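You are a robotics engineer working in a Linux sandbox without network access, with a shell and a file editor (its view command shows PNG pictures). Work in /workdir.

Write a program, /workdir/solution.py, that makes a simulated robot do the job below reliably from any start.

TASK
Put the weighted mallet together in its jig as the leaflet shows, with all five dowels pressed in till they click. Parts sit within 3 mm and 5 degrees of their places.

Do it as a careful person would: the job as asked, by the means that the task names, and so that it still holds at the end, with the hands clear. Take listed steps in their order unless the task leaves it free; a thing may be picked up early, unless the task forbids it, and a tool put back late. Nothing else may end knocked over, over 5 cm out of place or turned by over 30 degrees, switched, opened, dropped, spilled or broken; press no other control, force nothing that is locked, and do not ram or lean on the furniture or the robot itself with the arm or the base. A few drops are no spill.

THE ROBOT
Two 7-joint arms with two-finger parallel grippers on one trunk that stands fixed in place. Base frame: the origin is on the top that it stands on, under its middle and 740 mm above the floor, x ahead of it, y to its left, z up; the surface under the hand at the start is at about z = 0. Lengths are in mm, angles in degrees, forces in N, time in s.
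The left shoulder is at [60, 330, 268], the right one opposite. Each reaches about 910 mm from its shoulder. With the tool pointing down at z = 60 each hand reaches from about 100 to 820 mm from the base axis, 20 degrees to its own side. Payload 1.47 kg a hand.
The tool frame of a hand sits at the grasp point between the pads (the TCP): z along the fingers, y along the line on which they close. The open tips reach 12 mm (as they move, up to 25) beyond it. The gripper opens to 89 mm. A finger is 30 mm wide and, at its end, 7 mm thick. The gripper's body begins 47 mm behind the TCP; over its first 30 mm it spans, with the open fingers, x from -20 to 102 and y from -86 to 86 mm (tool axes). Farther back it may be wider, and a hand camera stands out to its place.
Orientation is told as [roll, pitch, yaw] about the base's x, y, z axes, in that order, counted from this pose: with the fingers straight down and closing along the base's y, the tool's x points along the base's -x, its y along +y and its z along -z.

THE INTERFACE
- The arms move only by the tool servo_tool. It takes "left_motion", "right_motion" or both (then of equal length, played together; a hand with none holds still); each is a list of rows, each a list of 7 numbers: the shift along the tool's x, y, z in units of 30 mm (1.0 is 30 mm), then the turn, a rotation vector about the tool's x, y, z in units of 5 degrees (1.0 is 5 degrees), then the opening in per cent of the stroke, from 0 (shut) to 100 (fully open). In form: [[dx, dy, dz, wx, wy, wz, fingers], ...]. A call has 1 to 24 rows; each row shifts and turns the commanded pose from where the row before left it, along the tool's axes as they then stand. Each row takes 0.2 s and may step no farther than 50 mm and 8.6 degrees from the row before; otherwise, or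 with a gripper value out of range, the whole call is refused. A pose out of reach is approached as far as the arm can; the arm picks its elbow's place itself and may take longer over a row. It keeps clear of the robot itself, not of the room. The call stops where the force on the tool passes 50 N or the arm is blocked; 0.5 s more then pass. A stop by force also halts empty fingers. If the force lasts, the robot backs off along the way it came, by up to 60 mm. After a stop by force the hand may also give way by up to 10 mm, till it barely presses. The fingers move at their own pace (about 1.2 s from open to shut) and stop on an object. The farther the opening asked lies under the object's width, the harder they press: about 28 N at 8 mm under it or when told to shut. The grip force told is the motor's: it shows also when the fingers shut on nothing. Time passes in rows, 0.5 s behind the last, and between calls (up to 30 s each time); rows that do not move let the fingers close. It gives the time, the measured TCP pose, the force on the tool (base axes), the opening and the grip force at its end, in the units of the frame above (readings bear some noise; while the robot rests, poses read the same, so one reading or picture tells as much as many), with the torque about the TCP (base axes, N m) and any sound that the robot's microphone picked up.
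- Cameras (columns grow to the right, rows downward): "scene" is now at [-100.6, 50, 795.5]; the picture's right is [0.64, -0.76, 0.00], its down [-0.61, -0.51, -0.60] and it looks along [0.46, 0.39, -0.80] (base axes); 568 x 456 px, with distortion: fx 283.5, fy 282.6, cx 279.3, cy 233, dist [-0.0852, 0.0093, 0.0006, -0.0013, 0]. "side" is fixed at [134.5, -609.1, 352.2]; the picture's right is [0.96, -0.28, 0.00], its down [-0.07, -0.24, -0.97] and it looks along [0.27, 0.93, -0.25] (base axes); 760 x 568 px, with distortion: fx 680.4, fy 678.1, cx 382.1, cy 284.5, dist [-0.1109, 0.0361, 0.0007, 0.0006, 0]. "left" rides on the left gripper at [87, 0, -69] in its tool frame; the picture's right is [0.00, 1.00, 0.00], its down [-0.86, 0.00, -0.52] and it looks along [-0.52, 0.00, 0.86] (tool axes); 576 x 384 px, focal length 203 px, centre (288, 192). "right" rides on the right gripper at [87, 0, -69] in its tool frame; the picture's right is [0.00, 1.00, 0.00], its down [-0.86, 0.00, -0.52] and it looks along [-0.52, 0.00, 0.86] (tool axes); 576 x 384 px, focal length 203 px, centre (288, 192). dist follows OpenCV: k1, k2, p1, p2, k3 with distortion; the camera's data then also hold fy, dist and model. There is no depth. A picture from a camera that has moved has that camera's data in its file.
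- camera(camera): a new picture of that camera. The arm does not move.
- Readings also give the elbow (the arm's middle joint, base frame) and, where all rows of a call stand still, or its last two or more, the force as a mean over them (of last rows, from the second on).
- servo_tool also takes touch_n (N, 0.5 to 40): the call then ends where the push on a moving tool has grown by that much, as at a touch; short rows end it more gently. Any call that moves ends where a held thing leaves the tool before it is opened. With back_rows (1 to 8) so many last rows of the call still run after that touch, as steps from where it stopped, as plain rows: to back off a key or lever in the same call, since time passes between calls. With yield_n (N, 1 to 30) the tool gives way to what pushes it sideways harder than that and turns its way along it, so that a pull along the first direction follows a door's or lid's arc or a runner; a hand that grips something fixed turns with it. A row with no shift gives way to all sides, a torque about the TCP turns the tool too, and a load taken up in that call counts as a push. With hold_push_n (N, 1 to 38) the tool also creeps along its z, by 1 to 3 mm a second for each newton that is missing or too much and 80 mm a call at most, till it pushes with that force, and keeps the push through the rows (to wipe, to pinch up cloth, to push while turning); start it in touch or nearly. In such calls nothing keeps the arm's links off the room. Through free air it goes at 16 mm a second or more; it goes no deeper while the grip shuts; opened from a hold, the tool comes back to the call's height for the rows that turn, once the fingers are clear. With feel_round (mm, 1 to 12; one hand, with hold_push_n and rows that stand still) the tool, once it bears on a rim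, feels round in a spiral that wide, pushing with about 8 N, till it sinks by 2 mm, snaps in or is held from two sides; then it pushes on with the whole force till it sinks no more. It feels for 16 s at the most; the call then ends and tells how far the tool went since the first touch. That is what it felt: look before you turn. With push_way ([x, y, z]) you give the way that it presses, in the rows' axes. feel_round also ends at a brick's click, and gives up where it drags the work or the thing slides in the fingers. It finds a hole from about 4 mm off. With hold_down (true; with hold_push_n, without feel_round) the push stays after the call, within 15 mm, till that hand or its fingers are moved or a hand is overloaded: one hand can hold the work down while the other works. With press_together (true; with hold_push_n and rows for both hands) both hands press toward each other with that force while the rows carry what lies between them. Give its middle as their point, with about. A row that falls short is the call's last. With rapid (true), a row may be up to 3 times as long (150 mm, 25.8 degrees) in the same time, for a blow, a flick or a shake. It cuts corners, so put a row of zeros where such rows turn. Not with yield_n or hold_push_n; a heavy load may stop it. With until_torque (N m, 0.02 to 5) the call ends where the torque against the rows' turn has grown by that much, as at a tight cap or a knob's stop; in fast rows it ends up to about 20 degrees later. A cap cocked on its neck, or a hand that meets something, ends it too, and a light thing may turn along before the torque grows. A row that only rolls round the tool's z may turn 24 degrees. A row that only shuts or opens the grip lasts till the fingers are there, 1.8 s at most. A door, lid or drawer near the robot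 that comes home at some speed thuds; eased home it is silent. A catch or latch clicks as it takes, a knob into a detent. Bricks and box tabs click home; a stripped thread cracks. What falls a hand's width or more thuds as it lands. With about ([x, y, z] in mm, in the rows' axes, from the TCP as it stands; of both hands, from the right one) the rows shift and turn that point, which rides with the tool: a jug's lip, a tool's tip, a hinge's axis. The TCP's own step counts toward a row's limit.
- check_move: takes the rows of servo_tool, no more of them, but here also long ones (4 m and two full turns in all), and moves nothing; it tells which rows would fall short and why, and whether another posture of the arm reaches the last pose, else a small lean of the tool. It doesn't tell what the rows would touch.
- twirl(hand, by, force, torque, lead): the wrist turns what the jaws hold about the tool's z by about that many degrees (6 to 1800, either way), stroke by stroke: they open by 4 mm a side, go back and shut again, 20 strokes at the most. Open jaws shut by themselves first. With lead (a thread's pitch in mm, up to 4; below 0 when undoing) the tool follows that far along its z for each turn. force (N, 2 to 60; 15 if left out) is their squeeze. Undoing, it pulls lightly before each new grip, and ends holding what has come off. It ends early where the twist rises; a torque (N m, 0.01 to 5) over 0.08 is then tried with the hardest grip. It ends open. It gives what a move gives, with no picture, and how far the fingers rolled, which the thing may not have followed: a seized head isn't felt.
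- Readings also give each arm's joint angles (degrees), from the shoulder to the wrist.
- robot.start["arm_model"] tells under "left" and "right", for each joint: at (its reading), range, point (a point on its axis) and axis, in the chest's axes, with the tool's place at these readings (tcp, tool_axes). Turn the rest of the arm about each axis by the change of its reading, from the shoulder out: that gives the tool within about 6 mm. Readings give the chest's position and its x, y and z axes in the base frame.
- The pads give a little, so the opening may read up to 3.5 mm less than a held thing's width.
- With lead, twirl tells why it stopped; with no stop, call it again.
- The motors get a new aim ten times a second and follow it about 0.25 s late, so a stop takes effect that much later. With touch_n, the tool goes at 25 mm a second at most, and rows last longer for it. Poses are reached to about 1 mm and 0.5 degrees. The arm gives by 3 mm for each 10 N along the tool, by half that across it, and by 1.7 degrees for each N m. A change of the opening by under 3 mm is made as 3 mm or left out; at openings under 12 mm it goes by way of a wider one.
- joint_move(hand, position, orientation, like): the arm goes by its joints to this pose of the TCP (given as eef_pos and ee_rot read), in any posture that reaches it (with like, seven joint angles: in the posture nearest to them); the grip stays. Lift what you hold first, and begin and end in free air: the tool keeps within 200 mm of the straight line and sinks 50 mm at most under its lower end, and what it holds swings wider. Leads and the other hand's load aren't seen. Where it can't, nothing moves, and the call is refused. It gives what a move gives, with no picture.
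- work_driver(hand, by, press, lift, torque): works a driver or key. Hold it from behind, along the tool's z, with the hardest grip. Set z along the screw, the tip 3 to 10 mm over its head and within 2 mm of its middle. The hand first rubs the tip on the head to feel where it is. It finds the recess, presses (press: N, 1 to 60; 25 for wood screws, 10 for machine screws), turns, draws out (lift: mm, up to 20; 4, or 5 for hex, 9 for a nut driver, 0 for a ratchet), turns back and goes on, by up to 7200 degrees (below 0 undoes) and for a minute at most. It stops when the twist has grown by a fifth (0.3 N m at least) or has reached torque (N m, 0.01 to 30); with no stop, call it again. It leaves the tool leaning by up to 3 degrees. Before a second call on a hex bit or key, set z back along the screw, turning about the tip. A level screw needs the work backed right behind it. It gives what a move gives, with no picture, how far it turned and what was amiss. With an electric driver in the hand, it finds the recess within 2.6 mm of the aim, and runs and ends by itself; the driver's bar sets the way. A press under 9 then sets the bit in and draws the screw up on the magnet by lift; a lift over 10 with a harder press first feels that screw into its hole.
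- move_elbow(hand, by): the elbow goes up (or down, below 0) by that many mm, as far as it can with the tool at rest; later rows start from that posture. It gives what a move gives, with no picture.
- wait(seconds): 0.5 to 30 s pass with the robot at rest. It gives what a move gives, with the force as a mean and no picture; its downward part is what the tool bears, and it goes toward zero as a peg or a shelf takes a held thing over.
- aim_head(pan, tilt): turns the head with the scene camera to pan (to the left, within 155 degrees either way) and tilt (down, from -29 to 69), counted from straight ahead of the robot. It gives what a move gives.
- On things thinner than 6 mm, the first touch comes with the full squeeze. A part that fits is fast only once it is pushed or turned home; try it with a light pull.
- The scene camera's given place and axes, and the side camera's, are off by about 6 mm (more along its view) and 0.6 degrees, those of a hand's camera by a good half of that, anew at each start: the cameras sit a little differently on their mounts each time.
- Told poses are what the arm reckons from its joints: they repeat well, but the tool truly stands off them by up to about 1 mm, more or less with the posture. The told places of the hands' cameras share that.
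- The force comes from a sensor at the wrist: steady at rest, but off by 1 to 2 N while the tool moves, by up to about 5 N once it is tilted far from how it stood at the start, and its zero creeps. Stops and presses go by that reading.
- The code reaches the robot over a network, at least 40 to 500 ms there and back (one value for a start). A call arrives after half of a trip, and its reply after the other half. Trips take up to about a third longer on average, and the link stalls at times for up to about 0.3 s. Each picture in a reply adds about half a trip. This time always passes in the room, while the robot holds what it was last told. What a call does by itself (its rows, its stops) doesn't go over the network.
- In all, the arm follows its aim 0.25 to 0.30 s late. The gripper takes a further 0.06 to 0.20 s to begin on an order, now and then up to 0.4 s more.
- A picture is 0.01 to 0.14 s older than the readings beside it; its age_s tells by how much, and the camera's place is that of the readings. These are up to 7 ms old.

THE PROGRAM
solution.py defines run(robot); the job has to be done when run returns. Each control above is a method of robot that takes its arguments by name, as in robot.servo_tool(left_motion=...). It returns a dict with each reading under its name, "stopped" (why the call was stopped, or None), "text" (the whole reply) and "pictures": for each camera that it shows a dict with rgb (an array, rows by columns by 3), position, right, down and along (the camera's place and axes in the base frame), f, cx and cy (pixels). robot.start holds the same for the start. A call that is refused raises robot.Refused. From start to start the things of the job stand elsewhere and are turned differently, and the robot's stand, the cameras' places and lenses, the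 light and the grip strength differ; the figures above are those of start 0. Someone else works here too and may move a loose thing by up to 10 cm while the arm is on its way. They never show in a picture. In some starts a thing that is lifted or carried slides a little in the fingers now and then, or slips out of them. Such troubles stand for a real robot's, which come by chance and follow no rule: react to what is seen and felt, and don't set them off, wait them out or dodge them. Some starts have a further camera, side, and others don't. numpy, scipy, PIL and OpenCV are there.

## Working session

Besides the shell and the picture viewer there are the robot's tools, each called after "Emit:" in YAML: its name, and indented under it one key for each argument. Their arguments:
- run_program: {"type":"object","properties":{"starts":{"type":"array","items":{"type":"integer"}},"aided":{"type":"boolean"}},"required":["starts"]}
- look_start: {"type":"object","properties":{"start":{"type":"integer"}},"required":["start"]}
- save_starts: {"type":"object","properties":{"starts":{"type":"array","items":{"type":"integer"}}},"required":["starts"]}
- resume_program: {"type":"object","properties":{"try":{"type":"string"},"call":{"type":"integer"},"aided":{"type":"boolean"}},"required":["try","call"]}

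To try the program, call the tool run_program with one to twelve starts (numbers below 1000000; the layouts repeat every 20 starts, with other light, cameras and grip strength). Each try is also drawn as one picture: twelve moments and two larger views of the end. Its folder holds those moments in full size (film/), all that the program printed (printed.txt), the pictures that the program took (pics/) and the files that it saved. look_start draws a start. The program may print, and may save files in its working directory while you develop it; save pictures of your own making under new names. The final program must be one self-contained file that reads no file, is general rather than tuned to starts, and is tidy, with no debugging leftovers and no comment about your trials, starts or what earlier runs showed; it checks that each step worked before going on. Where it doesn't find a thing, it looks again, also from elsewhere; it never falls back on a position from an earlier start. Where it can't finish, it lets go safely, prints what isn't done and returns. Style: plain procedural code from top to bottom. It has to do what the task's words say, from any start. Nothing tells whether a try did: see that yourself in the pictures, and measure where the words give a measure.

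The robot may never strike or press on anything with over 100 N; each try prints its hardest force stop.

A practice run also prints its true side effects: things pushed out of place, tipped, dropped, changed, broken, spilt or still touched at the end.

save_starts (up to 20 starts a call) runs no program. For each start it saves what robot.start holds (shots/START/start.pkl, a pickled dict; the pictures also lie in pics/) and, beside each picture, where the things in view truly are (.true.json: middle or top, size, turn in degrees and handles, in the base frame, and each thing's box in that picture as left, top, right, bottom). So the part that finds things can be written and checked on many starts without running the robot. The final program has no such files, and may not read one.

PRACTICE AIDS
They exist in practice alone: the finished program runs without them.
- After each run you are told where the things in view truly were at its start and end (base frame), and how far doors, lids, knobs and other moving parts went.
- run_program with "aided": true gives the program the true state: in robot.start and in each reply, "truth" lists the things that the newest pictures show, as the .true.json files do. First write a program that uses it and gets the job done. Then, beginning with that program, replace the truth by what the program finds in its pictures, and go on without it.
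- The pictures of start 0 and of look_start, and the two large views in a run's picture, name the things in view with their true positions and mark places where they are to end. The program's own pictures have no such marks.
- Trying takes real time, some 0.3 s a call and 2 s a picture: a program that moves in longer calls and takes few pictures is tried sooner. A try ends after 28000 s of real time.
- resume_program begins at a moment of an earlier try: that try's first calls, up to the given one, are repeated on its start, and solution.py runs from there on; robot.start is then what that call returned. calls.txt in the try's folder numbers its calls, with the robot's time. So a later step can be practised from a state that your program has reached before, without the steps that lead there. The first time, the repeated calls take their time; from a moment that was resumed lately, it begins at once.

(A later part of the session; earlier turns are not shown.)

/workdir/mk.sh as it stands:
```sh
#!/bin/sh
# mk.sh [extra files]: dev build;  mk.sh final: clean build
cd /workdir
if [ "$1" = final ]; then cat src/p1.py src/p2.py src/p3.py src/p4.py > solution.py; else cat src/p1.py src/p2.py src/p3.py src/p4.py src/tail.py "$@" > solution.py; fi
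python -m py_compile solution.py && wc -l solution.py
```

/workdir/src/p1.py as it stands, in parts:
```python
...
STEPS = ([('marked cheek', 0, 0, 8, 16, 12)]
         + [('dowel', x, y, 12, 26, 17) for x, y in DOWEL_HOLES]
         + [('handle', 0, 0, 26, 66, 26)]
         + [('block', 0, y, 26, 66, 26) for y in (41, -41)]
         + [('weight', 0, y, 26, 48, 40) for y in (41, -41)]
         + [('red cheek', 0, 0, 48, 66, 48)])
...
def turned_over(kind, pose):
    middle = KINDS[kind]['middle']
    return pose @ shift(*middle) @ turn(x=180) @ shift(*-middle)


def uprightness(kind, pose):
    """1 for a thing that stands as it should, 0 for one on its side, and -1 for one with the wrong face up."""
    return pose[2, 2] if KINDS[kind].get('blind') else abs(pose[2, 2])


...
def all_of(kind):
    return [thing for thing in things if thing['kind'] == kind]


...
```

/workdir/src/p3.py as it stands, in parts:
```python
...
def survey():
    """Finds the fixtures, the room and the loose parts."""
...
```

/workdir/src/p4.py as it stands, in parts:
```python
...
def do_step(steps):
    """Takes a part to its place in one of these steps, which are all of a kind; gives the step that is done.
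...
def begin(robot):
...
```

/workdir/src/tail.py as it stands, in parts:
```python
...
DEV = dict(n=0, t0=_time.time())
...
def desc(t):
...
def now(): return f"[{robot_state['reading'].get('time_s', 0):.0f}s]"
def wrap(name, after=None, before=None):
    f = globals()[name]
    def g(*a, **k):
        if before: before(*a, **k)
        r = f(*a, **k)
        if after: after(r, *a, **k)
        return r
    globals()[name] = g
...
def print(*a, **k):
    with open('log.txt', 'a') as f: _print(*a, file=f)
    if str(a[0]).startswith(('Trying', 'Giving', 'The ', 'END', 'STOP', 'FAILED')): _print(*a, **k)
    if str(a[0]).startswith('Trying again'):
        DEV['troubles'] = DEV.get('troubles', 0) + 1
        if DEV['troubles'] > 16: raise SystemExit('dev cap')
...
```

```bash
cd /workdir && cat mkres.py && cat src/x_res.py | cut -c1-300 && cat runs/044_start3013/log.txt | head -90; sed -n 50,75p runs/043_start3013/calls.txt
```

```text
"""mkres.py run look : writes src/x_res.py, which goes on from that look of a dev run; prints the call to resume at"""
exec(open('dev.py').read())
import base64, sys, zlib
run,n=sys.argv[1],int(sys.argv[2])
first_views(run); v,d=restore(f'runs/{run}/v{n:03d}.pkl')
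cams=[l.split()[0] for l in open(f'runs/{run}/calls.txt') if 'camera' in l]
def plain(o):
    if isinstance(o,np.ndarray): return {'__a':o.tolist()}
    if isinstance(o,dict): return {k:plain(x) for k,x in o.items()}
    if isinstance(o,(list,tuple)): return [plain(x) for x in o]
    if isinstance(o,np.generic): return o.item()
    return o
S=plain(dict(things=d['things'],mount=d['mount'],grey=d['grey'],spots=robot_state['spots'],model=load('shots/0/start.pkl')['arm_model']))
open('src/x_res.py','w').write(f'''

# ======== dev only: resume
import json
def _hook(o): return np.array(o['__a']) if '__a' in o else o
_S = json.loads({json.dumps(json.dumps(S))}, object_hook=_hook)
def _run(robot):
    robot.start['arm_model'] = _S['model']
    robot.start.update({{k: v for k, v in robot.wait(seconds=0.5).items() if k != 'pictures'}})
    begin(robot)
    things[:] = _S['things']
    robot_state.update(mount=_S['mount'], grey={{h: g.astype(np.float32) for h, g in _S['grey'].items()}}, spots=_S['spots'], calibrated={{'left'}})
    robot_state['first views'] = []
    to_do = [s for s in STEPS if not any(t.get('fixed') and in_place(t, site_of(s)) for t in all_of(s[0]))]
    print('The rest:', [s[0] for s in to_do])
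    try:
        while to_do:
            to_do.remove(do_step([step for step in to_do if step[0] == to_do[0][0]]))
        print('The mallet is put together.')
    except Trouble as trouble:
        print('Giving up', trouble)
''')
print('resume at call',cams[n-1])


# ======== dev only: resume
import json
def _hook(o): return np.array(o['__a']) if '__a' in o else o
_S = json.loads("{\"things\": [{\"kind\": \"trunk\", \"pose\": {\"__a\": [[1.0, 0.0, 0.0, 0.0], [0.0, 1.0, 0.0, 0.0], [0.0, 0.0, 1.0, 0.0], [0.0, 0.0, 0.0, 1.0]]}}, {\"kind\": \"column\", \"pose\": {\"__a\": [[1.0, 0.0, 0.0, 60.0], [0.0, 1.0, 0.0, 330.0], [0.0, 0.0, 1.0, 0.0], [0.0, 0.0, 0.0, 1.0]]}
def _run(robot):
    robot.start['arm_model'] = _S['model']
    robot.start.update({k: v for k, v in robot.wait(seconds=0.5).items() if k != 'pictures'})
    begin(robot)
    things[:] = _S['things']
    robot_state.update(mount=_S['mount'], grey={h: g.astype(np.float32) for h, g in _S['grey'].items()}, spots=_S['spots'], calibrated={'left'})
    robot_state['first views'] = []
    to_do = [s for s in STEPS if not any(t.get('fixed') and in_place(t, site_of(s)) for t in all_of(s[0]))]
    print('The rest:', [s[0] for s in to_do])
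    try:
        while to_do:
            to_do.remove(do_step([step for step in to_do if step[0] == to_do[0][0]]))
        print('The mallet is put together.')
    except Trouble as trouble:
        print('Giving up', trouble)

for t in _S['things']:
    if t['kind']=='dowel' and not t.get('lost'): t['fixed']=True
def _stop(hand, site): raise SystemExit('holds it over its place')
lower_into = _stop
The rest: ['marked cheek', 'dowel', 'dowel', 'dowel', 'dowel', 'dowel', 'handle', 'block', 'block', 'weight', 'weight', 'red cheek']
STEP ('marked cheek', 0, 0) [154s] real 40
  seek marked cheek [400.0, 290.0, 69.0] yaw 0.0 tilt 0.0 [154s]
    look 1 look_at [156s]
    look 2 look_at [160s]
    look 3 look_at [164s]
  anyhow 150 0.52 (3 views) marked cheek [432.6, 304.0, 9.0] yaw 76.9 tilt 0.0
  anyhow 150 0.36 (3 views) marked cheek [414.0, 308.3, 9.0] yaw 76.9 tilt 0.0
    look 4 look_at [176s]
    look 5 look_at [180s]
    look 6 look_at [184s]
  anyhow 24 0.49 (3 views) marked cheek [432.8, 303.7, 9.0] yaw 76.9 tilt 0.0
  anyhow 24 0.14 (3 views) marked cheek [456.0, 287.9, 29.0] yaw 78.8 tilt 90.0
  seek found marked cheek [432.8, 303.7, 9.0] yaw 76.9 tilt 180.0
    jm left [488.0, 162.0, 204.0] like [-4.0, -17.0, 23.0, 150.0, 101.0, 25.0, -127.0] got [-4.0, -17.0, 23.0, 150.0, 101.0, 25.0, -127.0] 
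    jm left [429.0, 305.0, 104.0] like [6.0, -14.0, 0.0, 159.0, 153.0, 11.0, -158.0] got [2.0, -14.0, 4.0, 159.0, 152.0, 12.0, -156.0] 
    look 7 line_up_over [198s]
  confirm True [0.51, 0.51] marked cheek [432.3, 303.6, 9.0] yaw 76.9 tilt 180.0
  pick left spare [304.0, 154.0, 16.0] head -13 tilt 45 w 58.0+8 tcp [0.0, -4.3, -18.6]
    jm left [477.0, 178.0, 223.0] like [15.0, -11.0, 17.0, 135.0, 143.0, -17.0, -61.0] got [15.0, -11.0, 18.0, 135.0, 142.0, -17.0, -60.0] 
    jm left [433.0, 32.0, 350.0] like [27.0, -6.0, 29.0, 111.0, 139.0, -43.0, 29.0] got [27.0, -6.0, 29.0, 111.0, 139.0, -42.0, 29.0] 
    jm left [383.0, 80.0, 211.0] like [42.0, 15.0, 14.0, 106.0, 148.0, -63.0, 93.0] got [40.0, 16.0, 17.0, 106.0, 148.0, -63.0, 94.0] 
    jm left [304.0, 126.0, 151.0] like [58.0, 36.0, 0.0, 100.0, 158.0, -84.0, 158.0] got [57.0, 36.0, 0.0, 100.0, 157.0, -84.0, 158.0] 
    servo [303.4, 126.5, 86.3] aim [303.7, 126.3, 82.3] F [-0.5, -0.1, -0.3] gap 58.0  stopped in row 12 (left hand): the force on the tool changed by as muc
  planning took 5
    jm left [422.0, 122.0, 177.0] like [44.0, 22.0, 8.0, 106.0, 142.0, -63.0, 141.0] got [44.0, 22.0, 8.0, 106.0, 142.0, -63.0, 142.0] 
    jm left [514.0, 115.0, 219.0] like [31.0, 9.0, 14.0, 117.0, 126.0, -36.0, 126.0] got [31.0, 9.0, 13.0, 117.0, 127.0, -36.0, 126.0] 
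    jm left [545.0, 93.0, 280.0] like [18.0, -5.0, 20.0, 128.0, 111.0, -9.0, 110.0] got [27.0, -4.0, 10.0, 128.0, 111.0, -10.0, 109.0] 
    jm left [521.0, 104.0, 309.0] like [12.0, -18.0, 14.0, 139.0, 94.0, 20.0, 93.0] got [12.0, -18.0, 13.0, 139.0, 94.0, 20.0, 93.0] 
    jm left [434.0, 123.0, 278.0] like [-4.0, -31.0, 17.0, 151.0, 77.0, 49.0, 76.0] got [-4.0, -31.0, 17.0, 151.0, 78.0, 49.0, 76.0] 
    jm left [304.0, 163.0, 209.0] like [-20.0, -44.0, 20.0, 163.0, 61.0, 78.0, 60.0] got [-18.0, -44.0, 19.0, 163.0, 60.0, 77.0, 61.0] 
    look 8 line_up_over [245s]
  confirm True [0.81, 0.81] marked cheek [303.1, 152.2, 81.0] yaw 0.1 tilt 90.0
  pick left spare [304.0, 100.0, 16.0] head 90 tilt 45 w 58.0+12 tcp [0.0, -62.6, 18.6]
Trying again, as the marked cheek slipped out of the fingers.
  seek marked cheek [303.3, 153.7, 147.0] yaw -0.1 tilt 90.0 [260s]
    look 9 look_at [264s]
    look 10 look_at [267s]
    look 11 look_at [271s]
  anyhow 150 0.65 (3 views) marked cheek [180.5, 119.0, 33.3] yaw 104.1 tilt 21.3
  anyhow 150 0.15 (3 views) marked cheek [196.4, 129.7, 35.7] yaw 105.0 tilt 25.0
    look 12 look_at [293s]
    look 13 look_at [297s]
    look 14 look_at [302s]
  anyhow 24 0.71 (3 views) marked cheek [180.3, 118.4, 32.8] yaw 103.9 tilt 21.7
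  anyhow 24 0.11 (3 views) marked cheek [209.6, 146.1, 45.0] yaw 104.9 tilt 90.0
  seek found marked cheek [180.3, 118.4, 32.8] yaw 103.9 tilt 21.7
    jm left [285.0, -38.0, 113.0] like [51.0, -4.0, 4.0, 150.0, 80.0, 23.0, -46.0] got [46.0, -4.0, 9.0, 150.0, 80.0, 24.0, -47.0] 
    jm left [303.0, 6.0, 122.0] like [75.0, -5.0, -8.0, 147.0, 120.0, -10.0, -59.0] got [68.0, -6.0, 0.0, 149.0, 113.0, -9.0, -51.0] 
    jm left [174.0, 117.0, 117.0] like [105.0, -6.0, -25.0, 145.0, 159.0, -43.0, -71.0] got [100.0, -6.0, -21.0, 145.0, 159.0, -43.0, -71.0] 
    look 15 line_up_over [321s]
  confirm True [0.86, 0.86, 0.0] marked cheek [179.0, 118.6, 32.8] yaw 103.9 tilt 21.7
  pick left final head 14 tilt 12 w 58.0+12 tcp [0.0, -1.1, 29.4]
Trying again, as the marked cheek slipped out of the fingers.
  seek marked cheek [180.1, 117.9, 98.1] yaw 103.9 tilt 21.9 [332s]
    jm left [288.0, -14.0, 146.0] like [83.0, -7.0, -10.0, 145.0, 121.0, -15.0, -22.0] got [82.0, -7.0, -10.0, 145.0, 121.0, -15.0, -23.0] 
    jm left [271.0, -95.0, 174.0] like [67.0, -8.0, -1.0, 146.0, 81.0, 14.0, 28.0] got [70.0, -8.0, -4.0, 146.0, 81.0, 13.0, 28.0] 
    look 16 look_at [344s]
    look 17 look_at [348s]
    look 18 look_at [352s]
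  anyhow 150 0.71 (3 views) marked cheek [175.7, 118.1, 32.0] yaw 105.0 tilt 20.7
  anyhow 150 0.06 (3 views) marked cheek [240.0, 135.4, 45.0] yaw 13.4 tilt 90.0
    look 19 look_at [368s]
    look 20 look_at [373s]
    look 21 look_at [377s]
  anyhow 24 0.71 (3 views) marked cheek [175.7, 118.1, 31.8] yaw 105.1 tilt 20.6
  anyhow 24 0.11 (3 views) marked cheek [204.5, 145.9, 45.0] yaw 106.1 tilt 90.0
  seek found marked cheek [175.7, 118.1, 31.8] yaw 105.1 tilt 20.6
    jm left [275.0, -36.0, 144.0] like [78.0, -6.0, -3.0, 147.0, 109.0, -11.0, -52.0] got [79.0, -6.0, -3.0, 148.0, 106.0, -11.0, -48.0] 
    jm left [170.0, 117.0, 116.0] like [104.0, -6.0, -25.0, 145.0, 161.0, -43.0, -71.0] got [102.0, -6.0, -22.0, 145.0, 160.0, -43.0, -71.0] 
    look 22 line_up_over [394s]
  confirm True [0.84, 0.84, 0.0] marked cheek [174.5, 118.2, 31.8] yaw 105.1 tilt 20.6
  pick left final head 15 tilt 11 w 58.0+12 tcp [0.0, -1.1, 29.4]
    jm left [244.0, 93.0, 131.0] like [65.0, 4.0, 0.0, 131.0, 163.0, -46.0, -65.0] got [62.0, 4.0, 3.0, 132.0, 163.0, -46.0, -65.0] 
Trying again, as the marked cheek slipped out of the fingers.
  seek marked cheek [322.2, 88.9, 91.3] yaw 152.8 tilt 14.7 [409s]
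    jm left [491.0, 36.0, 188.0] like [34.0, 5.0, 15.0, 129.0, 110.0, -15.0, 0.0] got [38.0, 5.0, 10.0, 128.0, 111.0, -15.0, -1.0] 
    jm left [426.0, -41.0, 216.0] like [38.0, -5.0, 7.0, 138.0, 55.0, 17.0, 56.0] got [32.0, -5.0, 13.0, 138.0, 57.0, 17.0, 55.0] 
    look 23 look_at [417s]
    look 24 look_at [420s]
    look 25 look_at [424s]
  anyhow 150 0.82 (3 views) marked cheek [320.9, 94.1, 25.0] yaw 170.9 tilt 0.0
  anyhow 150 0.34 (3 views) marked cheek [317.8, 74.7, 25.0] yaw 170.8 tilt 0.0
    look 26 look_at [437s]
    look 27 look_at [441s]
    look 28 look_at [444s]
  anyhow 24 0.82 (3 views) marked cheek [321.2, 94.0, 25.0] yaw 170.9 tilt 0.0
  anyhow 24 0.34 (3 views) marked cheek [324.3, 113.4, 25.0] yaw 171.0 tilt 0.0
  seek found marked cheek [321.2, 94.0, 25.0] yaw 170.9 tilt 0.0
    look 29 line_up_over [459s]
50 128.6 s joint_move
51 129.7 s wait
52 129.8 s camera
53 131.8 s servo_tool
54 132.8 s servo_tool
55 135.8 s servo_tool
56 137.8 s servo_tool
57 139.5 s servo_tool
58 143.9 s joint_move
59 145.3 s servo_tool
60 148.5 s joint_move
61 151.1 s joint_move
62 152.2 s wait
63 152.3 s camera
64 154.8 s joint_move
65 155.9 s wait
66 156.1 s camera
67 158.5 s joint_move
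68 159.6 s wait
69 159.7 s camera
70 170.7 s joint_move
71 172.9 s joint_move
72 174.0 s wait
73 174.1 s camera
74 176.6 s joint_move
75 177.7 s wait
```

```bash
cd /workdir && cat > src/x_turn.py <<'EOF'


# ======== dev only: has the cheek turned over once on a false belief, and then back
_check_face = check_face
def check_face(part, views):
    if not DEV.get('lie'): _check_face(part, views)
def after_put(r, hand, site):
    part = all_of('marked cheek')[0]
    print('  put', desc(part))
    if DEV.get('lie') and uprightness('marked cheek', part['pose']) > 0.8:
        DEV['lie'] = False; print('The lie ends', now())
wrap('put_down', after_put)
def _run(robot):
    begin(robot); survey()
    part = all_of('marked cheek')[0]
    part['pose'] = turned_over('marked cheek', part['pose']); DEV['lie'] = True
    try:
        do_step([STEPS[0]]); print('The cheek is in', now())
    except Trouble as trouble:
        print('Giving up', trouble)
EOF
./mk.sh src/x_turn.py
```

```text
1948 solution.py
```

Emit:
run_program:
  starts: [4001,4002,4008,4009]
  aided: true

```text
start 4001: the program ran to its end; ended at 453 s after 168 calls; force stops 0; side effects: none; picture: runs/047_start4001/film.png
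truly, at the start (base frame, mm): marked cheek middle [256.0, 422.0, 9.0], turned -132.0 degrees; mallet handle middle [348.0, 282.0, 11.0], turned -91.0 degrees; red cheek middle [411.0, 411.0, 9.0], turned -54.0 degrees; core block middle [209.0, -153.0, 11.0], turned -171.0 degrees; brass weight middle [369.0, -91.0, 11.0], turned 90.0 degrees; core block middle [233.0, 0.0, 11.0], turned 3.0 degrees; brass weight middle [366.0, -155.0, 11.0], turned 89.0 degrees; dowel middle [308.0, 12.0, 31.0], turned -90.0 degrees; dowel middle [344.0, -32.0, 31.0], turned -90.0 degrees; dowel middle [380.0, 12.0, 31.0], turned -90.0 degrees; dowel middle [416.0, -32.0, 31.0], turned -90.0 degrees; dowel middle [452.0, 12.0, 31.0], turned -90.0 degrees; leaflet middle [669.0, 73.0, 133.0], turned -87.0 degrees; vice screw middle [376.0, -251.0, 18.0], turned -89.0 degrees; vice screw middle [376.0, -321.0, 18.0], turned -91.0 degrees; vice screw middle [376.0, -386.0, 18.0], turned -88.0 degrees
truly, at the end (base frame, mm): marked cheek middle [465.0, 150.0, 17.0], turned -90.0 degrees; mallet handle middle [348.0, 282.0, 11.0], turned -91.0 degrees; red cheek middle [411.0, 411.0, 9.0], turned -54.0 degrees; core block middle [209.0, -153.0, 11.0], turned -171.0 degrees; brass weight middle [369.0, -91.0, 11.0], turned 90.0 degrees; core block middle [233.0, 0.0, 11.0], turned 3.0 degrees; brass weight middle [366.0, -155.0, 11.0], turned 89.0 degrees; dowel middle [308.0, 12.0, 31.0], turned -90.0 degrees; dowel middle [344.0, -32.0, 31.0], turned -90.0 degrees; dowel middle [380.0, 12.0, 31.0], turned -90.0 degrees; dowel middle [416.0, -32.0, 31.0], turned -90.0 degrees; dowel middle [452.0, 12.0, 31.0], turned -90.0 degrees; leaflet middle [669.0, 73.0, 133.0], turned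 -87.0 degrees; vice screw middle [376.0, -386.0, 18.0], turned -88.0 degrees; vice screw middle [376.0, -321.0, 18.0], turned -91.0 degrees; vice screw middle [376.0, -251.0, 18.0], turned -89.0 degrees
The lie ends [220s]
The cheek is in [452s]
END [452s] real 306 looks 25

start 4002: the program ran to its end; ended at 319 s after 150 calls; force stops 0; side effects: none; picture: runs/047_start4002/film.png
truly, at the start (base frame, mm): marked cheek middle [121.0, 613.0, 9.0], turned -130.0 degrees; mallet handle middle [261.0, 489.0, 11.0], turned -85.0 degrees; red cheek middle [396.0, 596.0, 9.0], turned 153.0 degrees; core block middle [264.0, 105.0, 11.0], turned -23.0 degrees; brass weight middle [223.0, 196.0, 11.0], turned 105.0 degrees; core block middle [458.0, 67.0, 11.0], turned 140.0 degrees; brass weight middle [501.0, 252.0, 11.0], turned 93.0 degrees; dowel middle [308.0, 212.0, 31.0], turned -90.0 degrees; dowel middle [344.0, 168.0, 31.0], turned -90.0 degrees; dowel middle [380.0, 212.0, 31.0], turned -90.0 degrees; dowel middle [416.0, 168.0, 31.0], turned -90.0 degrees; dowel middle [452.0, 212.0, 31.0], turned -90.0 degrees; vice screw middle [376.0, -51.0, 18.0], turned -89.0 degrees; vice screw middle [376.0, -121.0, 18.0], turned -91.0 degrees; vice screw middle [376.0, -186.0, 18.0], turned -88.0 degrees; leaflet middle [663.0, 420.0, 133.0], turned -94.0 degrees
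truly, at the end (base frame, mm): marked cheek middle [465.0, 350.0, 17.0], turned 90.0 degrees; mallet handle middle [220.0, 544.0, 11.0], turned -94.0 degrees; red cheek middle [396.0, 596.0, 9.0], turned 153.0 degrees; core block middle [264.0, 105.0, 11.0], turned -23.0 degrees; brass weight middle [223.0, 196.0, 11.0], turned 105.0 degrees; core block middle [458.0, 67.0, 11.0], turned 140.0 degrees; brass weight middle [501.0, 252.0, 11.0], turned 93.0 degrees; dowel middle [308.0, 212.0, 31.0], turned -90.0 degrees; dowel middle [344.0, 168.0, 31.0], turned -90.0 degrees; dowel middle [380.0, 212.0, 31.0], turned -90.0 degrees; dowel middle [416.0, 168.0, 31.0], turned -90.0 degrees; dowel middle [452.0, 212.0, 31.0], turned -90.0 degrees; leaflet middle [663.0, 420.0, 133.0], turned -94.0 degrees; padauk socket knob middle [365.0, -532.0, 17.0], turned -68.0 degrees; vice screw middle [376.0, -186.0, 18.0], turned -88.0 degrees; walnut socket knob middle [365.0, -668.0, 17.0], turned -79.0 degrees
The lie ends [200s]
The cheek is in [318s]
END [318s] real 209 looks 20

start 4008: the program ran to its end; ended at 300 s after 136 calls; force stops 0; side effects: none; picture: runs/047_start4008/film.png
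truly, at the start (base frame, mm): marked cheek middle [162.0, 474.0, 9.0], turned 44.0 degrees; mallet handle middle [391.0, 413.0, 11.0], turned -94.0 degrees; red cheek middle [435.0, 518.0, 9.0], turned 26.0 degrees; core block middle [162.0, 73.0, 11.0], turned 90.0 degrees; brass weight middle [327.0, -30.0, 11.0], turned -71.0 degrees; core block middle [572.0, 50.0, 11.0], turned 132.0 degrees; brass weight middle [500.0, 106.0, 11.0], turned 62.0 degrees; dowel middle [308.0, 112.0, 31.0], turned -90.0 degrees; dowel middle [344.0, 68.0, 31.0], turned -90.0 degrees; dowel middle [380.0, 112.0, 31.0], turned -90.0 degrees; dowel middle [416.0, 68.0, 31.0], turned -90.0 degrees; dowel middle [452.0, 112.0, 31.0], turned -90.0 degrees; leaflet middle [655.0, 333.0, 133.0], turned -94.0 degrees; vice screw middle [376.0, -151.0, 18.0], turned -89.0 degrees; vice screw middle [376.0, -221.0, 18.0], turned -91.0 degrees
truly, at the end (base frame, mm): marked cheek middle [464.0, 251.0, 17.0], turned -90.0 degrees; mallet handle middle [391.0, 413.0, 11.0], turned -94.0 degrees; red cheek middle [435.0, 518.0, 9.0], turned 26.0 degrees; core block middle [162.0, 73.0, 11.0], turned 90.0 degrees; brass weight middle [327.0, -30.0, 11.0], turned -71.0 degrees; core block middle [572.0, 50.0, 11.0], turned 132.0 degrees; brass weight middle [500.0, 106.0, 11.0], turned 62.0 degrees; dowel middle [308.0, 112.0, 31.0], turned -90.0 degrees; dowel middle [344.0, 68.0, 31.0], turned -90.0 degrees; dowel middle [380.0, 112.0, 31.0], turned -90.0 degrees; dowel middle [416.0, 68.0, 31.0], turned -90.0 degrees; dowel middle [452.0, 112.0, 31.0], turned -90.0 degrees; leaflet middle [655.0, 333.0, 133.0], turned -94.0 degrees; vice screw middle [376.0, -286.0, 18.0], turned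 -88.0 degrees; vice screw middle [376.0, -221.0, 18.0], turned -91.0 degrees; padauk socket knob middle [365.0, -632.0, 17.0], turned -68.0 degrees
The lie ends [164s]
The cheek is in [299s]
END [299s] real 230 looks 19

start 4009: the program ran to its end; ended at 256 s after 119 calls; force stops 0; side effects: none; picture: runs/047_start4009/film.png
truly, at the start (base frame, mm): marked cheek middle [231.0, 488.0, 9.0], turned 155.0 degrees; mallet handle middle [349.0, 384.0, 11.0], turned -87.0 degrees; red cheek middle [491.0, 524.0, 9.0], turned -80.0 degrees; core block middle [318.0, -8.0, 11.0], turned 126.0 degrees; brass weight middle [217.0, -10.0, 11.0], turned -167.0 degrees; core block middle [583.0, -18.0, 11.0], turned -45.0 degrees; brass weight middle [539.0, 61.0, 11.0], turned 36.0 degrees; dowel middle [308.0, 112.0, 31.0], turned -90.0 degrees; dowel middle [344.0, 68.0, 31.0], turned -90.0 degrees; dowel middle [380.0, 112.0, 31.0], turned -90.0 degrees; dowel middle [416.0, 68.0, 31.0], turned -90.0 degrees; dowel middle [452.0, 112.0, 31.0], turned -90.0 degrees; leaflet middle [666.0, 341.0, 133.0], turned -94.0 degrees; vice screw middle [376.0, -151.0, 18.0], turned -89.0 degrees; vice screw middle [376.0, -221.0, 18.0], turned -91.0 degrees
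truly, at the end (base frame, mm): marked cheek middle [351.0, 248.0, 81.0], turned 97.0 degrees; mallet handle middle [349.0, 384.0, 11.0], turned -87.0 degrees; red cheek middle [491.0, 524.0, 9.0], turned -80.0 degrees; core block middle [318.0, -8.0, 11.0], turned 126.0 degrees; brass weight middle [217.0, -10.0, 11.0], turned -167.0 degrees; core block middle [583.0, -18.0, 11.0], turned -45.0 degrees; brass weight middle [539.0, 61.0, 11.0], turned 36.0 degrees; dowel middle [308.0, 112.0, 31.0], turned -90.0 degrees; dowel middle [344.0, 68.0, 31.0], turned -90.0 degrees; dowel middle [380.0, 112.0, 31.0], turned -90.0 degrees; dowel middle [416.0, 68.0, 31.0], turned -90.0 degrees; dowel middle [452.0, 112.0, 31.0], turned -90.0 degrees; vice screw middle [376.0, -286.0, 18.0], turned -88.0 degrees; vice screw middle [376.0, -221.0, 18.0], turned -91.0 degrees; padauk socket knob middle [365.0, -632.0, 17.0], turned -68.0 degrees; vice screw middle [376.0, -151.0, 18.0], turned -89.0 degrees
Trying again, as the marked cheek slipped out of the fingers.
Trying again, as the marked cheek was not found.
STOP dev cap
END [256s] real 254 looks 27
```

```bash
cd /workdir && for s in 4001 4002 4008 4009; do echo == $s; grep -v "  jm \|    look" runs/047_start$s/log.txt | sed -n '/STEP/,$p' | cut -c1-190; done
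```

```text
== 4001
STEP ('marked cheek', 0, 0) [71s] real 86
  confirm True [0.86, 0.86] marked cheek [255.9, 421.7, 9.0] yaw 137.9 tilt 180.0 | err [-0.1, -0.3, -0.0] dyaw -0.1 ttilt 0
  planning took 5
  pick left spare [355.0, 150.0, 16.0] head 48 tilt 0 w 58.0+12 tcp [0.0, 0.0, -6.1]
    servo [355.1, 149.4, 40.5] aim [354.9, 149.6, 37.1] F [-0.3, -0.2, 1.6] gap 58.0  stopped in row 12 (left hand): the force on the tool changed by as muc
  put marked cheek [354.9, 149.6, 25.0] yaw 90.0 tilt 180.0 | err [98.9, -272.4, 16.0] dyaw -48.0 ttilt 0
  confirm True [0.69, 0.69] marked cheek [355.1, 149.3, 25.0] yaw 90.0 tilt 180.0 | err [0.1, -0.7, 0.0] dyaw 0.0 ttilt 0
  pick left spare [355.0, 96.0, 16.0] head 0 tilt 45 w 58.0+11 tcp [0.0, 4.3, -10.6]
    servo [355.2, 75.4, 86.0] aim [354.9, 76.1, 82.3] F [0.8, -0.4, 0.4] gap 58.0  stopped in row 12 (left hand): the force on the tool changed by as muc
  put marked cheek [354.9, 95.6, 81.0] yaw -180.0 tilt 90.0 | err [-0.1, -54.4, 56.0] dyaw -90.0 ttilt 0
  confirm True [0.78, 0.78] marked cheek [355.1, 95.6, 81.0] yaw 179.9 tilt 90.0 | err [0.1, -0.4, 0.0] dyaw -0.1 ttilt 90
  pick left spare [355.0, 150.0, 16.0] head -90 tilt 45 w 58.0+12 tcp [0.0, 62.6, 18.6]
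  put marked cheek [354.9, 149.6, 25.0] yaw 0.0 tilt 0.0 | err [-0.1, 53.6, -56.0] dyaw 0.0 ttilt 90
The lie ends [220s]
  confirm True [0.51, 0.51, 0.0] marked cheek [354.8, 150.1, 25.0] yaw -0.0 tilt 180.0 | err [-0.2, 0.1, 0.0] dyaw -0.0 ttilt 180
  confirm True [0.81, 0.81] marked cheek [355.0, 149.8, 25.0] yaw -0.1 tilt 180.0 | err [-0.0, -0.2, 0.0] dyaw -0.1 ttilt 180
  pick left spare [256.0, 422.0, 0.0] head 90 tilt 35 w 58.0+11 tcp [0.0, -3.5, -10.9]
    servo [256.2, 402.1, 68.3] aim [256.0, 402.3, 65.5] F [1.2, -0.4, 0.4] gap 58.0  stopped in row 12 (left hand): the force on the tool changed by as muc
  put marked cheek [256.0, 422.2, 65.0] yaw 0.0 tilt 90.0 | err [-99.0, 272.2, 40.0] dyaw 0.0 ttilt 180
  planning took 20
  confirm True [0.86, 0.86] marked cheek [255.5, 422.3, 65.0] yaw 0.2 tilt 90.0 | err [-0.5, 0.3, 0.0] dyaw 0.2 ttilt 90
  planning took 16
  pick left spare [355.0, 150.0, 16.0] head 0 tilt 0 w 18.0+12 tcp [0.0, -62.1, 9.0]
    servo [355.0, 100.8, 100.2] aim [354.9, 100.7, 98.3] F [1.1, -0.6, 0.4] gap 18.0  stopped in row 12 (left hand): the force on the tool changed by as muc
  put marked cheek [354.9, 149.6, 63.1] yaw 0.0 tilt 38.0 | err [98.9, -272.4, -1.9] dyaw 0.0 ttilt 90
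  seek marked cheek [354.9, 149.6, 63.1] yaw 0.0 tilt 38.0 | err [98.9, -272.4, -1.9] dyaw 0.0 ttilt 90 [343s]
  anyhow 150 0.82 (3 views) marked cheek [356.5, 138.0, 25.0] yaw 0.6 tilt 0.0 | err [0.5, -1.0, 0.0] dyaw -0.4 ttilt 0
  anyhow 150 0.30 (3 views) marked cheek [356.0, 187.9, 25.0] yaw -179.3 tilt 0.0 | err [0.0, 48.9, -0.0] dyaw -0.3 ttilt 0
  anyhow 24 0.84 (3 views) marked cheek [356.4, 138.0, 25.0] yaw 0.6 tilt 0.0 | err [0.4, -1.0, 0.0] dyaw -0.4 ttilt 0
  anyhow 24 0.26 (3 views) marked cheek [356.0, 167.8, 24.6] yaw 0.8 tilt 0.6 | err [-0.0, 28.8, -0.4] dyaw -0.2 ttilt 0
  seek found marked cheek [356.4, 138.0, 25.0] yaw 0.6 tilt 0.0 | err [0.4, -1.0, 0.0] dyaw -0.4 ttilt 0
  confirm True [0.87, 0.87, 0.0] marked cheek [356.1, 138.1, 25.0] yaw 0.6 tilt 0.0 | err [0.1, -0.9, 0.0] dyaw -0.4 ttilt 0
  pick left final head -89 tilt 0 w 58.0+12 tcp [0.0, 0.0, 27.1]
  grip 0.76 d [-0.6, 0.1, 0.7] rot [0.2, 0.1, -0.0] reg [-0.3, 0.4, -0.0] marked cheek [464.8, 149.3, 90.6] yaw 179.8 tilt 0.3 | err [-0.2, -0.7, -0.4] dyaw -0.2 ttilt 0
  grip 0.66 d [0.1, -0.0, -0.1] rot [0.0, 0.0, -0.0] reg [-0.1, 0.2, 0.1] marked cheek [465.0, 149.1, 31.8] yaw -179.7 tilt 0.3 | err [-0.0, -0.9, -0.2] dyaw 0.3 ttilt 0
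  grip 0.68 d [0.0, 0.0, 0.0] rot [0.0, -0.0, 0.0] reg [-0.2, 0.2, 0.1] marked cheek [464.6, 150.1, 32.3] yaw 179.9 tilt 0.3 | err [-0.4, -0.9, 0.3] dyaw -0.1 ttilt 0
  lowered True height 4.4 (release 4, entry 8)
  put marked cheek [464.9, 149.7, 17.0] yaw -180.0 tilt 0.0 | err [-0.1, -1.3, -15.0] dyaw 0.0 ttilt 0
  inspect 0.2 [0.82, 0.82, 0.82] off [-0.0, -0.2, 0.2] marked cheek [464.8, 149.4, 17.2] yaw 0.4 tilt 0.1 | err [-0.2, -0.6, 0.2] dyaw 0.4 ttilt 0
The cheek is in [452s]
END [452s] real 306 looks 25
== 4002
STEP ('marked cheek', 0, 0) [60s] real 78
  confirm True [0.84, 0.84] marked cheek [121.7, 613.9, 9.0] yaw 140.1 tilt 180.0 | err [0.7, 0.9, 0.0] dyaw 0.1 ttilt 0
  confirm True [0.84, 0.84] marked cheek [122.3, 614.5, 9.0] yaw 140.1 tilt 180.0 | err [1.3, 1.5, 0.0] dyaw 0.1 ttilt 0
  planning took 6
  confirm True [0.85, 0.85] marked cheek [121.6, 613.8, 9.0] yaw 140.2 tilt 180.0 | err [0.6, 0.8, 0.0] dyaw 0.2 ttilt 0
  pick left spare [355.0, 351.0, 16.0] head 50 tilt 0 w 58.0+12 tcp [0.0, 0.0, -6.1]
    servo [355.9, 351.1, 40.9] aim [355.3, 351.0, 37.1] F [-0.2, -0.2, 0.1] gap 57.9  stopped in row 12 (left hand): the force on the tool changed by as muc
  put marked cheek [355.3, 351.0, 25.0] yaw 89.7 tilt 180.0 | err [234.3, -262.0, 16.0] dyaw -50.3 ttilt 0
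  confirm True [0.78, 0.78] marked cheek [355.9, 351.5, 25.0] yaw 89.3 tilt 180.0 | err [-0.1, 0.5, 0.0] dyaw -0.7 ttilt 0
  pick left spare [355.0, 297.0, 16.0] head -1 tilt 45 w 58.0+11 tcp [0.0, 4.3, -10.6]
    servo [355.3, 277.9, 85.3] aim [354.9, 277.4, 82.3] F [-0.5, 0.5, 0.2] gap 57.9  stopped in row 12 (left hand): the force on the tool changed by as muc
  put marked cheek [355.0, 297.0, 81.0] yaw 179.7 tilt 90.0 | err [-1.0, -54.0, 56.0] dyaw 89.7 ttilt 0
  confirm True [0.36, 0.36] marked cheek [355.1, 297.8, 81.0] yaw 179.7 tilt 90.0 | err [0.1, 0.8, 0.0] dyaw -0.3 ttilt 90
  pick left spare [355.0, 405.0, 16.0] head 90 tilt 45 w 58.0+12 tcp [0.0, 62.6, 13.3]
  put marked cheek [355.5, 405.0, 25.0] yaw -0.3 tilt 0.0 | err [0.5, 108.0, -56.0] dyaw -0.3 ttilt 90
The lie ends [200s]
  confirm True [0.61, 0.61, 0.0] marked cheek [355.8, 406.7, 25.0] yaw -1.3 tilt 180.0 | err [0.8, 0.7, 0.0] dyaw -0.3 ttilt 180
  confirm True [0.76, 0.75] marked cheek [355.8, 406.7, 25.0] yaw -1.2 tilt 180.0 | err [0.8, 0.7, 0.0] dyaw -0.2 ttilt 180
  pick left spare [355.0, 297.0, 16.0] head 89 tilt 45 w 58.0+11 tcp [0.0, 4.3, -10.6]
    servo [355.3, 316.6, 86.1] aim [355.1, 316.5, 82.3] F [0.2, -0.4, 0.0] gap 57.9  stopped in row 12 (left hand): the force on the tool changed by as muc
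  put marked cheek [355.0, 297.0, 81.0] yaw -0.3 tilt 90.0 | err [0.0, -109.0, 56.0] dyaw 0.7 ttilt 180
  confirm True [0.69, 0.69] marked cheek [355.2, 297.1, 81.0] yaw -0.7 tilt 90.0 | err [0.2, 1.1, 0.0] dyaw 0.3 ttilt 90
  pick left spare [355.0, 405.0, 16.0] head -91 tilt 45 w 58.0+12 tcp [0.0, 62.6, 13.3]
  put marked cheek [355.5, 405.0, 25.0] yaw -0.3 tilt 0.0 | err [0.5, 109.0, -56.0] dyaw 0.7 ttilt 90
  confirm True [0.89, 0.89, 0.0] marked cheek [356.7, 407.8, 25.0] yaw -0.6 tilt 0.0 | err [0.7, 0.8, 0.0] dyaw -0.6 ttilt 0
  pick left final head 89 tilt 0 w 58.0+12 tcp [0.0, 0.0, 27.1]
  grip 0.84 d [-0.1, 0.1, 1.0] rot [0.1, -0.2, 0.4] reg [0.4, -0.3, 0.1] marked cheek [465.7, 349.7, 90.0] yaw -0.6 tilt 0.2 | err [0.7, 0.7, 0.0] dyaw -0.6 ttilt 0
  grip 0.82 d [0.0, -0.0, -0.0] rot [0.0, -0.0, -0.0] reg [0.4, -0.4, -0.0] marked cheek [465.0, 350.2, 32.3] yaw -0.1 tilt 0.2 | err [1.0, 0.2, 0.3] dyaw -0.1 ttilt 0
  lowered True height 3.9 (release 4, entry 8)
  put marked cheek [465.3, 350.5, 17.0] yaw -0.3 tilt 0.0 | err [1.3, 0.5, -15.0] dyaw -0.3 ttilt 0
  inspect 0.4 [0.85, 0.85, 0.85] off [0.4, 0.1, 0.4] marked cheek [465.7, 350.6, 17.4] yaw -0.6 tilt 0.1 | err [0.7, 0.6, 0.4] dyaw -0.6 ttilt 0
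The cheek is in [318s]
END [318s] real 209 looks 20
== 4008
STEP ('marked cheek', 0, 0) [54s] real 83
  confirm True [0.69, 0.69] marked cheek [159.9, 472.6, 9.0] yaw 134.5 tilt 180.0 | err [-2.1, -1.4, 0.0] dyaw 0.5 ttilt 0
  pick left spare [355.0, 250.0, 16.0] head 45 tilt 45 w 58.0+12 tcp [-0.0, 4.3, -16.1]
    servo [355.1, 225.1, 83.0] aim [355.3, 225.0, 82.3] F [0.0, 0.5, 2.0] gap 58.0  stopped in row 12 (left hand): the force on the tool changed by as muc
  put marked cheek [355.1, 250.0, 81.0] yaw -179.5 tilt 90.0 | err [193.1, -224.0, 72.0] dyaw 46.5 ttilt 0
  planning took 9
  confirm True [0.79, 0.79] marked cheek [354.9, 248.3, 81.0] yaw -179.6 tilt 90.0 | err [0.9, -0.7, 0.0] dyaw 0.4 ttilt 90
  planning took 9
  pick left spare [355.0, 304.0, 16.0] head -90 tilt 45 w 58.0+12 tcp [0.0, 62.6, 13.3]
  put marked cheek [354.7, 304.0, 25.0] yaw 0.5 tilt 0.0 | err [0.7, 55.0, -56.0] dyaw 0.5 ttilt 90
The lie ends [164s]
  confirm True [0.53, 0.53, 0.0] marked cheek [354.0, 305.6, 25.0] yaw 1.3 tilt 180.0 | err [-0.0, 0.6, 0.0] dyaw 0.3 ttilt 180
  confirm True [0.82, 0.82] marked cheek [354.3, 305.4, 25.0] yaw 1.1 tilt 180.0 | err [0.3, 0.4, 0.0] dyaw 0.1 ttilt 180
  pick left spare [356.0, 196.0, 16.0] head -89 tilt 45 w 58.0+11 tcp [0.0, -4.3, -10.6]
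    servo [354.9, 215.6, 86.1] aim [355.4, 215.6, 82.3] F [0.8, -0.7, -0.2] gap 58.0  stopped in row 12 (left hand): the force on the tool changed by as muc
  put marked cheek [355.6, 196.0, 81.0] yaw -179.5 tilt 90.0 | err [1.6, -109.0, 56.0] dyaw -0.5 ttilt 180
  planning took 8
  confirm True [0.83, 0.83] marked cheek [355.7, 196.2, 81.0] yaw -178.3 tilt 90.0 | err [-0.3, 0.2, 0.0] dyaw 0.7 ttilt 90
  planning took 8
  pick left spare [355.0, 304.0, 16.0] head -88 tilt 45 w 58.0+12 tcp [0.0, -62.6, 13.3]
    servo [354.1, 366.4, 29.8] aim [354.2, 366.6, 26.3] F [1.1, -0.4, -0.2] gap 58.0  stopped in row 12 (left hand): the force on the tool changed by as muc
  put marked cheek [354.7, 304.0, 25.0] yaw -179.5 tilt 0.0 | err [-1.3, 108.0, -56.0] dyaw -0.5 ttilt 90
  confirm True [0.87, 0.87, 0.0] marked cheek [354.0, 304.3, 25.0] yaw -179.3 tilt 0.0 | err [0.0, 0.3, 0.0] dyaw 0.7 ttilt 0
  pick left final head -89 tilt 0 w 58.0+12 tcp [0.0, 0.0, 27.1]
  grip 0.79 d [0.4, 0.2, 0.9] rot [-0.2, 0.1, -0.1] reg [-0.3, 1.3, -0.1] marked cheek [464.3, 252.5, 90.0] yaw 0.7 tilt 0.4 | err [0.3, 0.5, -0.0] dyaw 0.7 ttilt 0
  grip 0.75 d [0.0, -0.0, -0.1] rot [-0.0, -0.0, -0.0] reg [-0.2, 1.4, -0.2] marked cheek [465.8, 251.1, 32.3] yaw 0.2 tilt 0.2 | err [-0.2, 1.1, 0.3] dyaw 0.2 ttilt 0
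  grip 0.77 d [0.0, 0.0, 0.0] rot [0.0, -0.0, 0.0] reg [-0.3, 1.6, -0.1] marked cheek [465.8, 251.3, 32.1] yaw 0.7 tilt 0.2 | err [-0.2, 1.3, 0.1] dyaw 0.7 ttilt 0
  grip 0.77 d [-0.0, 0.0, 0.0] rot [-0.0, -0.0, 0.0] reg [-0.4, 1.4, -0.1] marked cheek [464.8, 250.6, 31.9] yaw 0.7 tilt 0.5 | err [-0.2, 0.6, -0.1] dyaw 0.7 ttilt 0
    servo [464.7, 249.6, 44.3] aim [465.0, 248.8, 39.5] F [0.6, 0.1, 0.8] gap 58.0  stopped in row 6 (left hand): the force on the tool changed by as much
    servo [464.3, 249.8, 37.7] aim [465.0, 248.8, 44.3] F [0.8, 0.4, 0.8] gap 58.0  FEEL stopped in row 3 (left hand): it sank and bears again, or is held from
  lowered True height 1.7 (release 4, entry 8)
  put marked cheek [465.1, 250.9, 17.0] yaw 0.5 tilt 0.0 | err [0.1, 0.9, -15.0] dyaw 0.5 ttilt 0
  inspect 0.4 [0.85, 0.85, 0.32] off [-0.8, 0.6, 0.4] marked cheek [464.4, 251.6, 17.4] yaw 0.4 tilt 0.1 | err [0.4, 0.6, 0.4] dyaw 0.4 ttilt 0
The cheek is in [299s]
END [299s] real 230 looks 19
== 4009
STEP ('marked cheek', 0, 0) [52s] real 84
  confirm True [0.77, 0.76] marked cheek [231.1, 487.9, 9.0] yaw 65.3 tilt 180.0 | err [0.1, -0.1, 0.0] dyaw 0.3 ttilt 0
  pick left spare [355.0, 250.0, 16.0] head -25 tilt 45 w 58.0+11 tcp [0.0, -4.3, -10.6]
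    servo [354.9, 268.7, 85.7] aim [354.9, 269.5, 82.3] F [0.3, 0.3, 1.4] gap 57.9  stopped in row 12 (left hand): the force on the tool changed by as muc
  put marked cheek [354.9, 250.0, 81.0] yaw -179.9 tilt 90.0 | err [123.9, -238.0, 72.0] dyaw -64.9 ttilt 0
  planning took 7
  confirm True [0.38, 0.38] marked cheek [354.8, 251.4, 81.0] yaw -179.8 tilt 90.0 | err [-0.2, 1.4, 0.0] dyaw 0.2 ttilt 90
  planning took 7
  pick left spare [355.0, 196.0, 16.0] head -90 tilt 45 w 58.0+12 tcp [0.0, -62.6, 18.6]
Trying again, as the marked cheek slipped out of the fingers.
  seek marked cheek [355.4, 251.4, 147.7] yaw -179.4 tilt 89.7 | err [0.4, 1.4, 66.7] dyaw 0.6 ttilt 90 [136s]
  anyhow 150 0.09 (3 views) marked cheek [310.9, 350.6, 29.0] yaw 93.2 tilt 90.0 | err [-40.1, 102.6, -52.0] dyaw 86.2 ttilt 90
  anyhow 150 0.06 (3 views) marked cheek [349.3, 353.7, 29.0] yaw 94.1 tilt 90.0 | err [-1.7, 105.7, -52.0] dyaw 87.1 ttilt 90
  anyhow 430 0.07 (10 views) marked cheek [407.0, -265.8, 29.0] yaw 90.6 tilt 90.0 | err [56.0, -513.8, -52.0] dyaw 83.6 ttilt 90
  anyhow 430 0.05 (10 views) marked cheek [440.0, -265.6, 29.0] yaw 90.5 tilt 90.0 | err [89.0, -513.6, -52.0] dyaw 83.5 ttilt 90
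  anyhow 430 0.07 (17 views) marked cheek [406.1, -265.6, 29.0] yaw 90.7 tilt 90.0 | err [55.1, -513.6, -52.0] dyaw 83.7 ttilt 90
  anyhow 430 0.05 (17 views) marked cheek [433.7, -265.5, 29.0] yaw 90.3 tilt 90.0 | err [82.7, -513.5, -52.0] dyaw 83.3 ttilt 90
Trying again, as the marked cheek was not found.
  seek marked cheek [355.4, 251.4, 147.7] yaw -179.4 tilt 89.7 | err [4.4, 3.4, 66.7] dyaw -6.4 ttilt 90 [256s]
STOP dev cap
END [256s] real 254 looks 27
```

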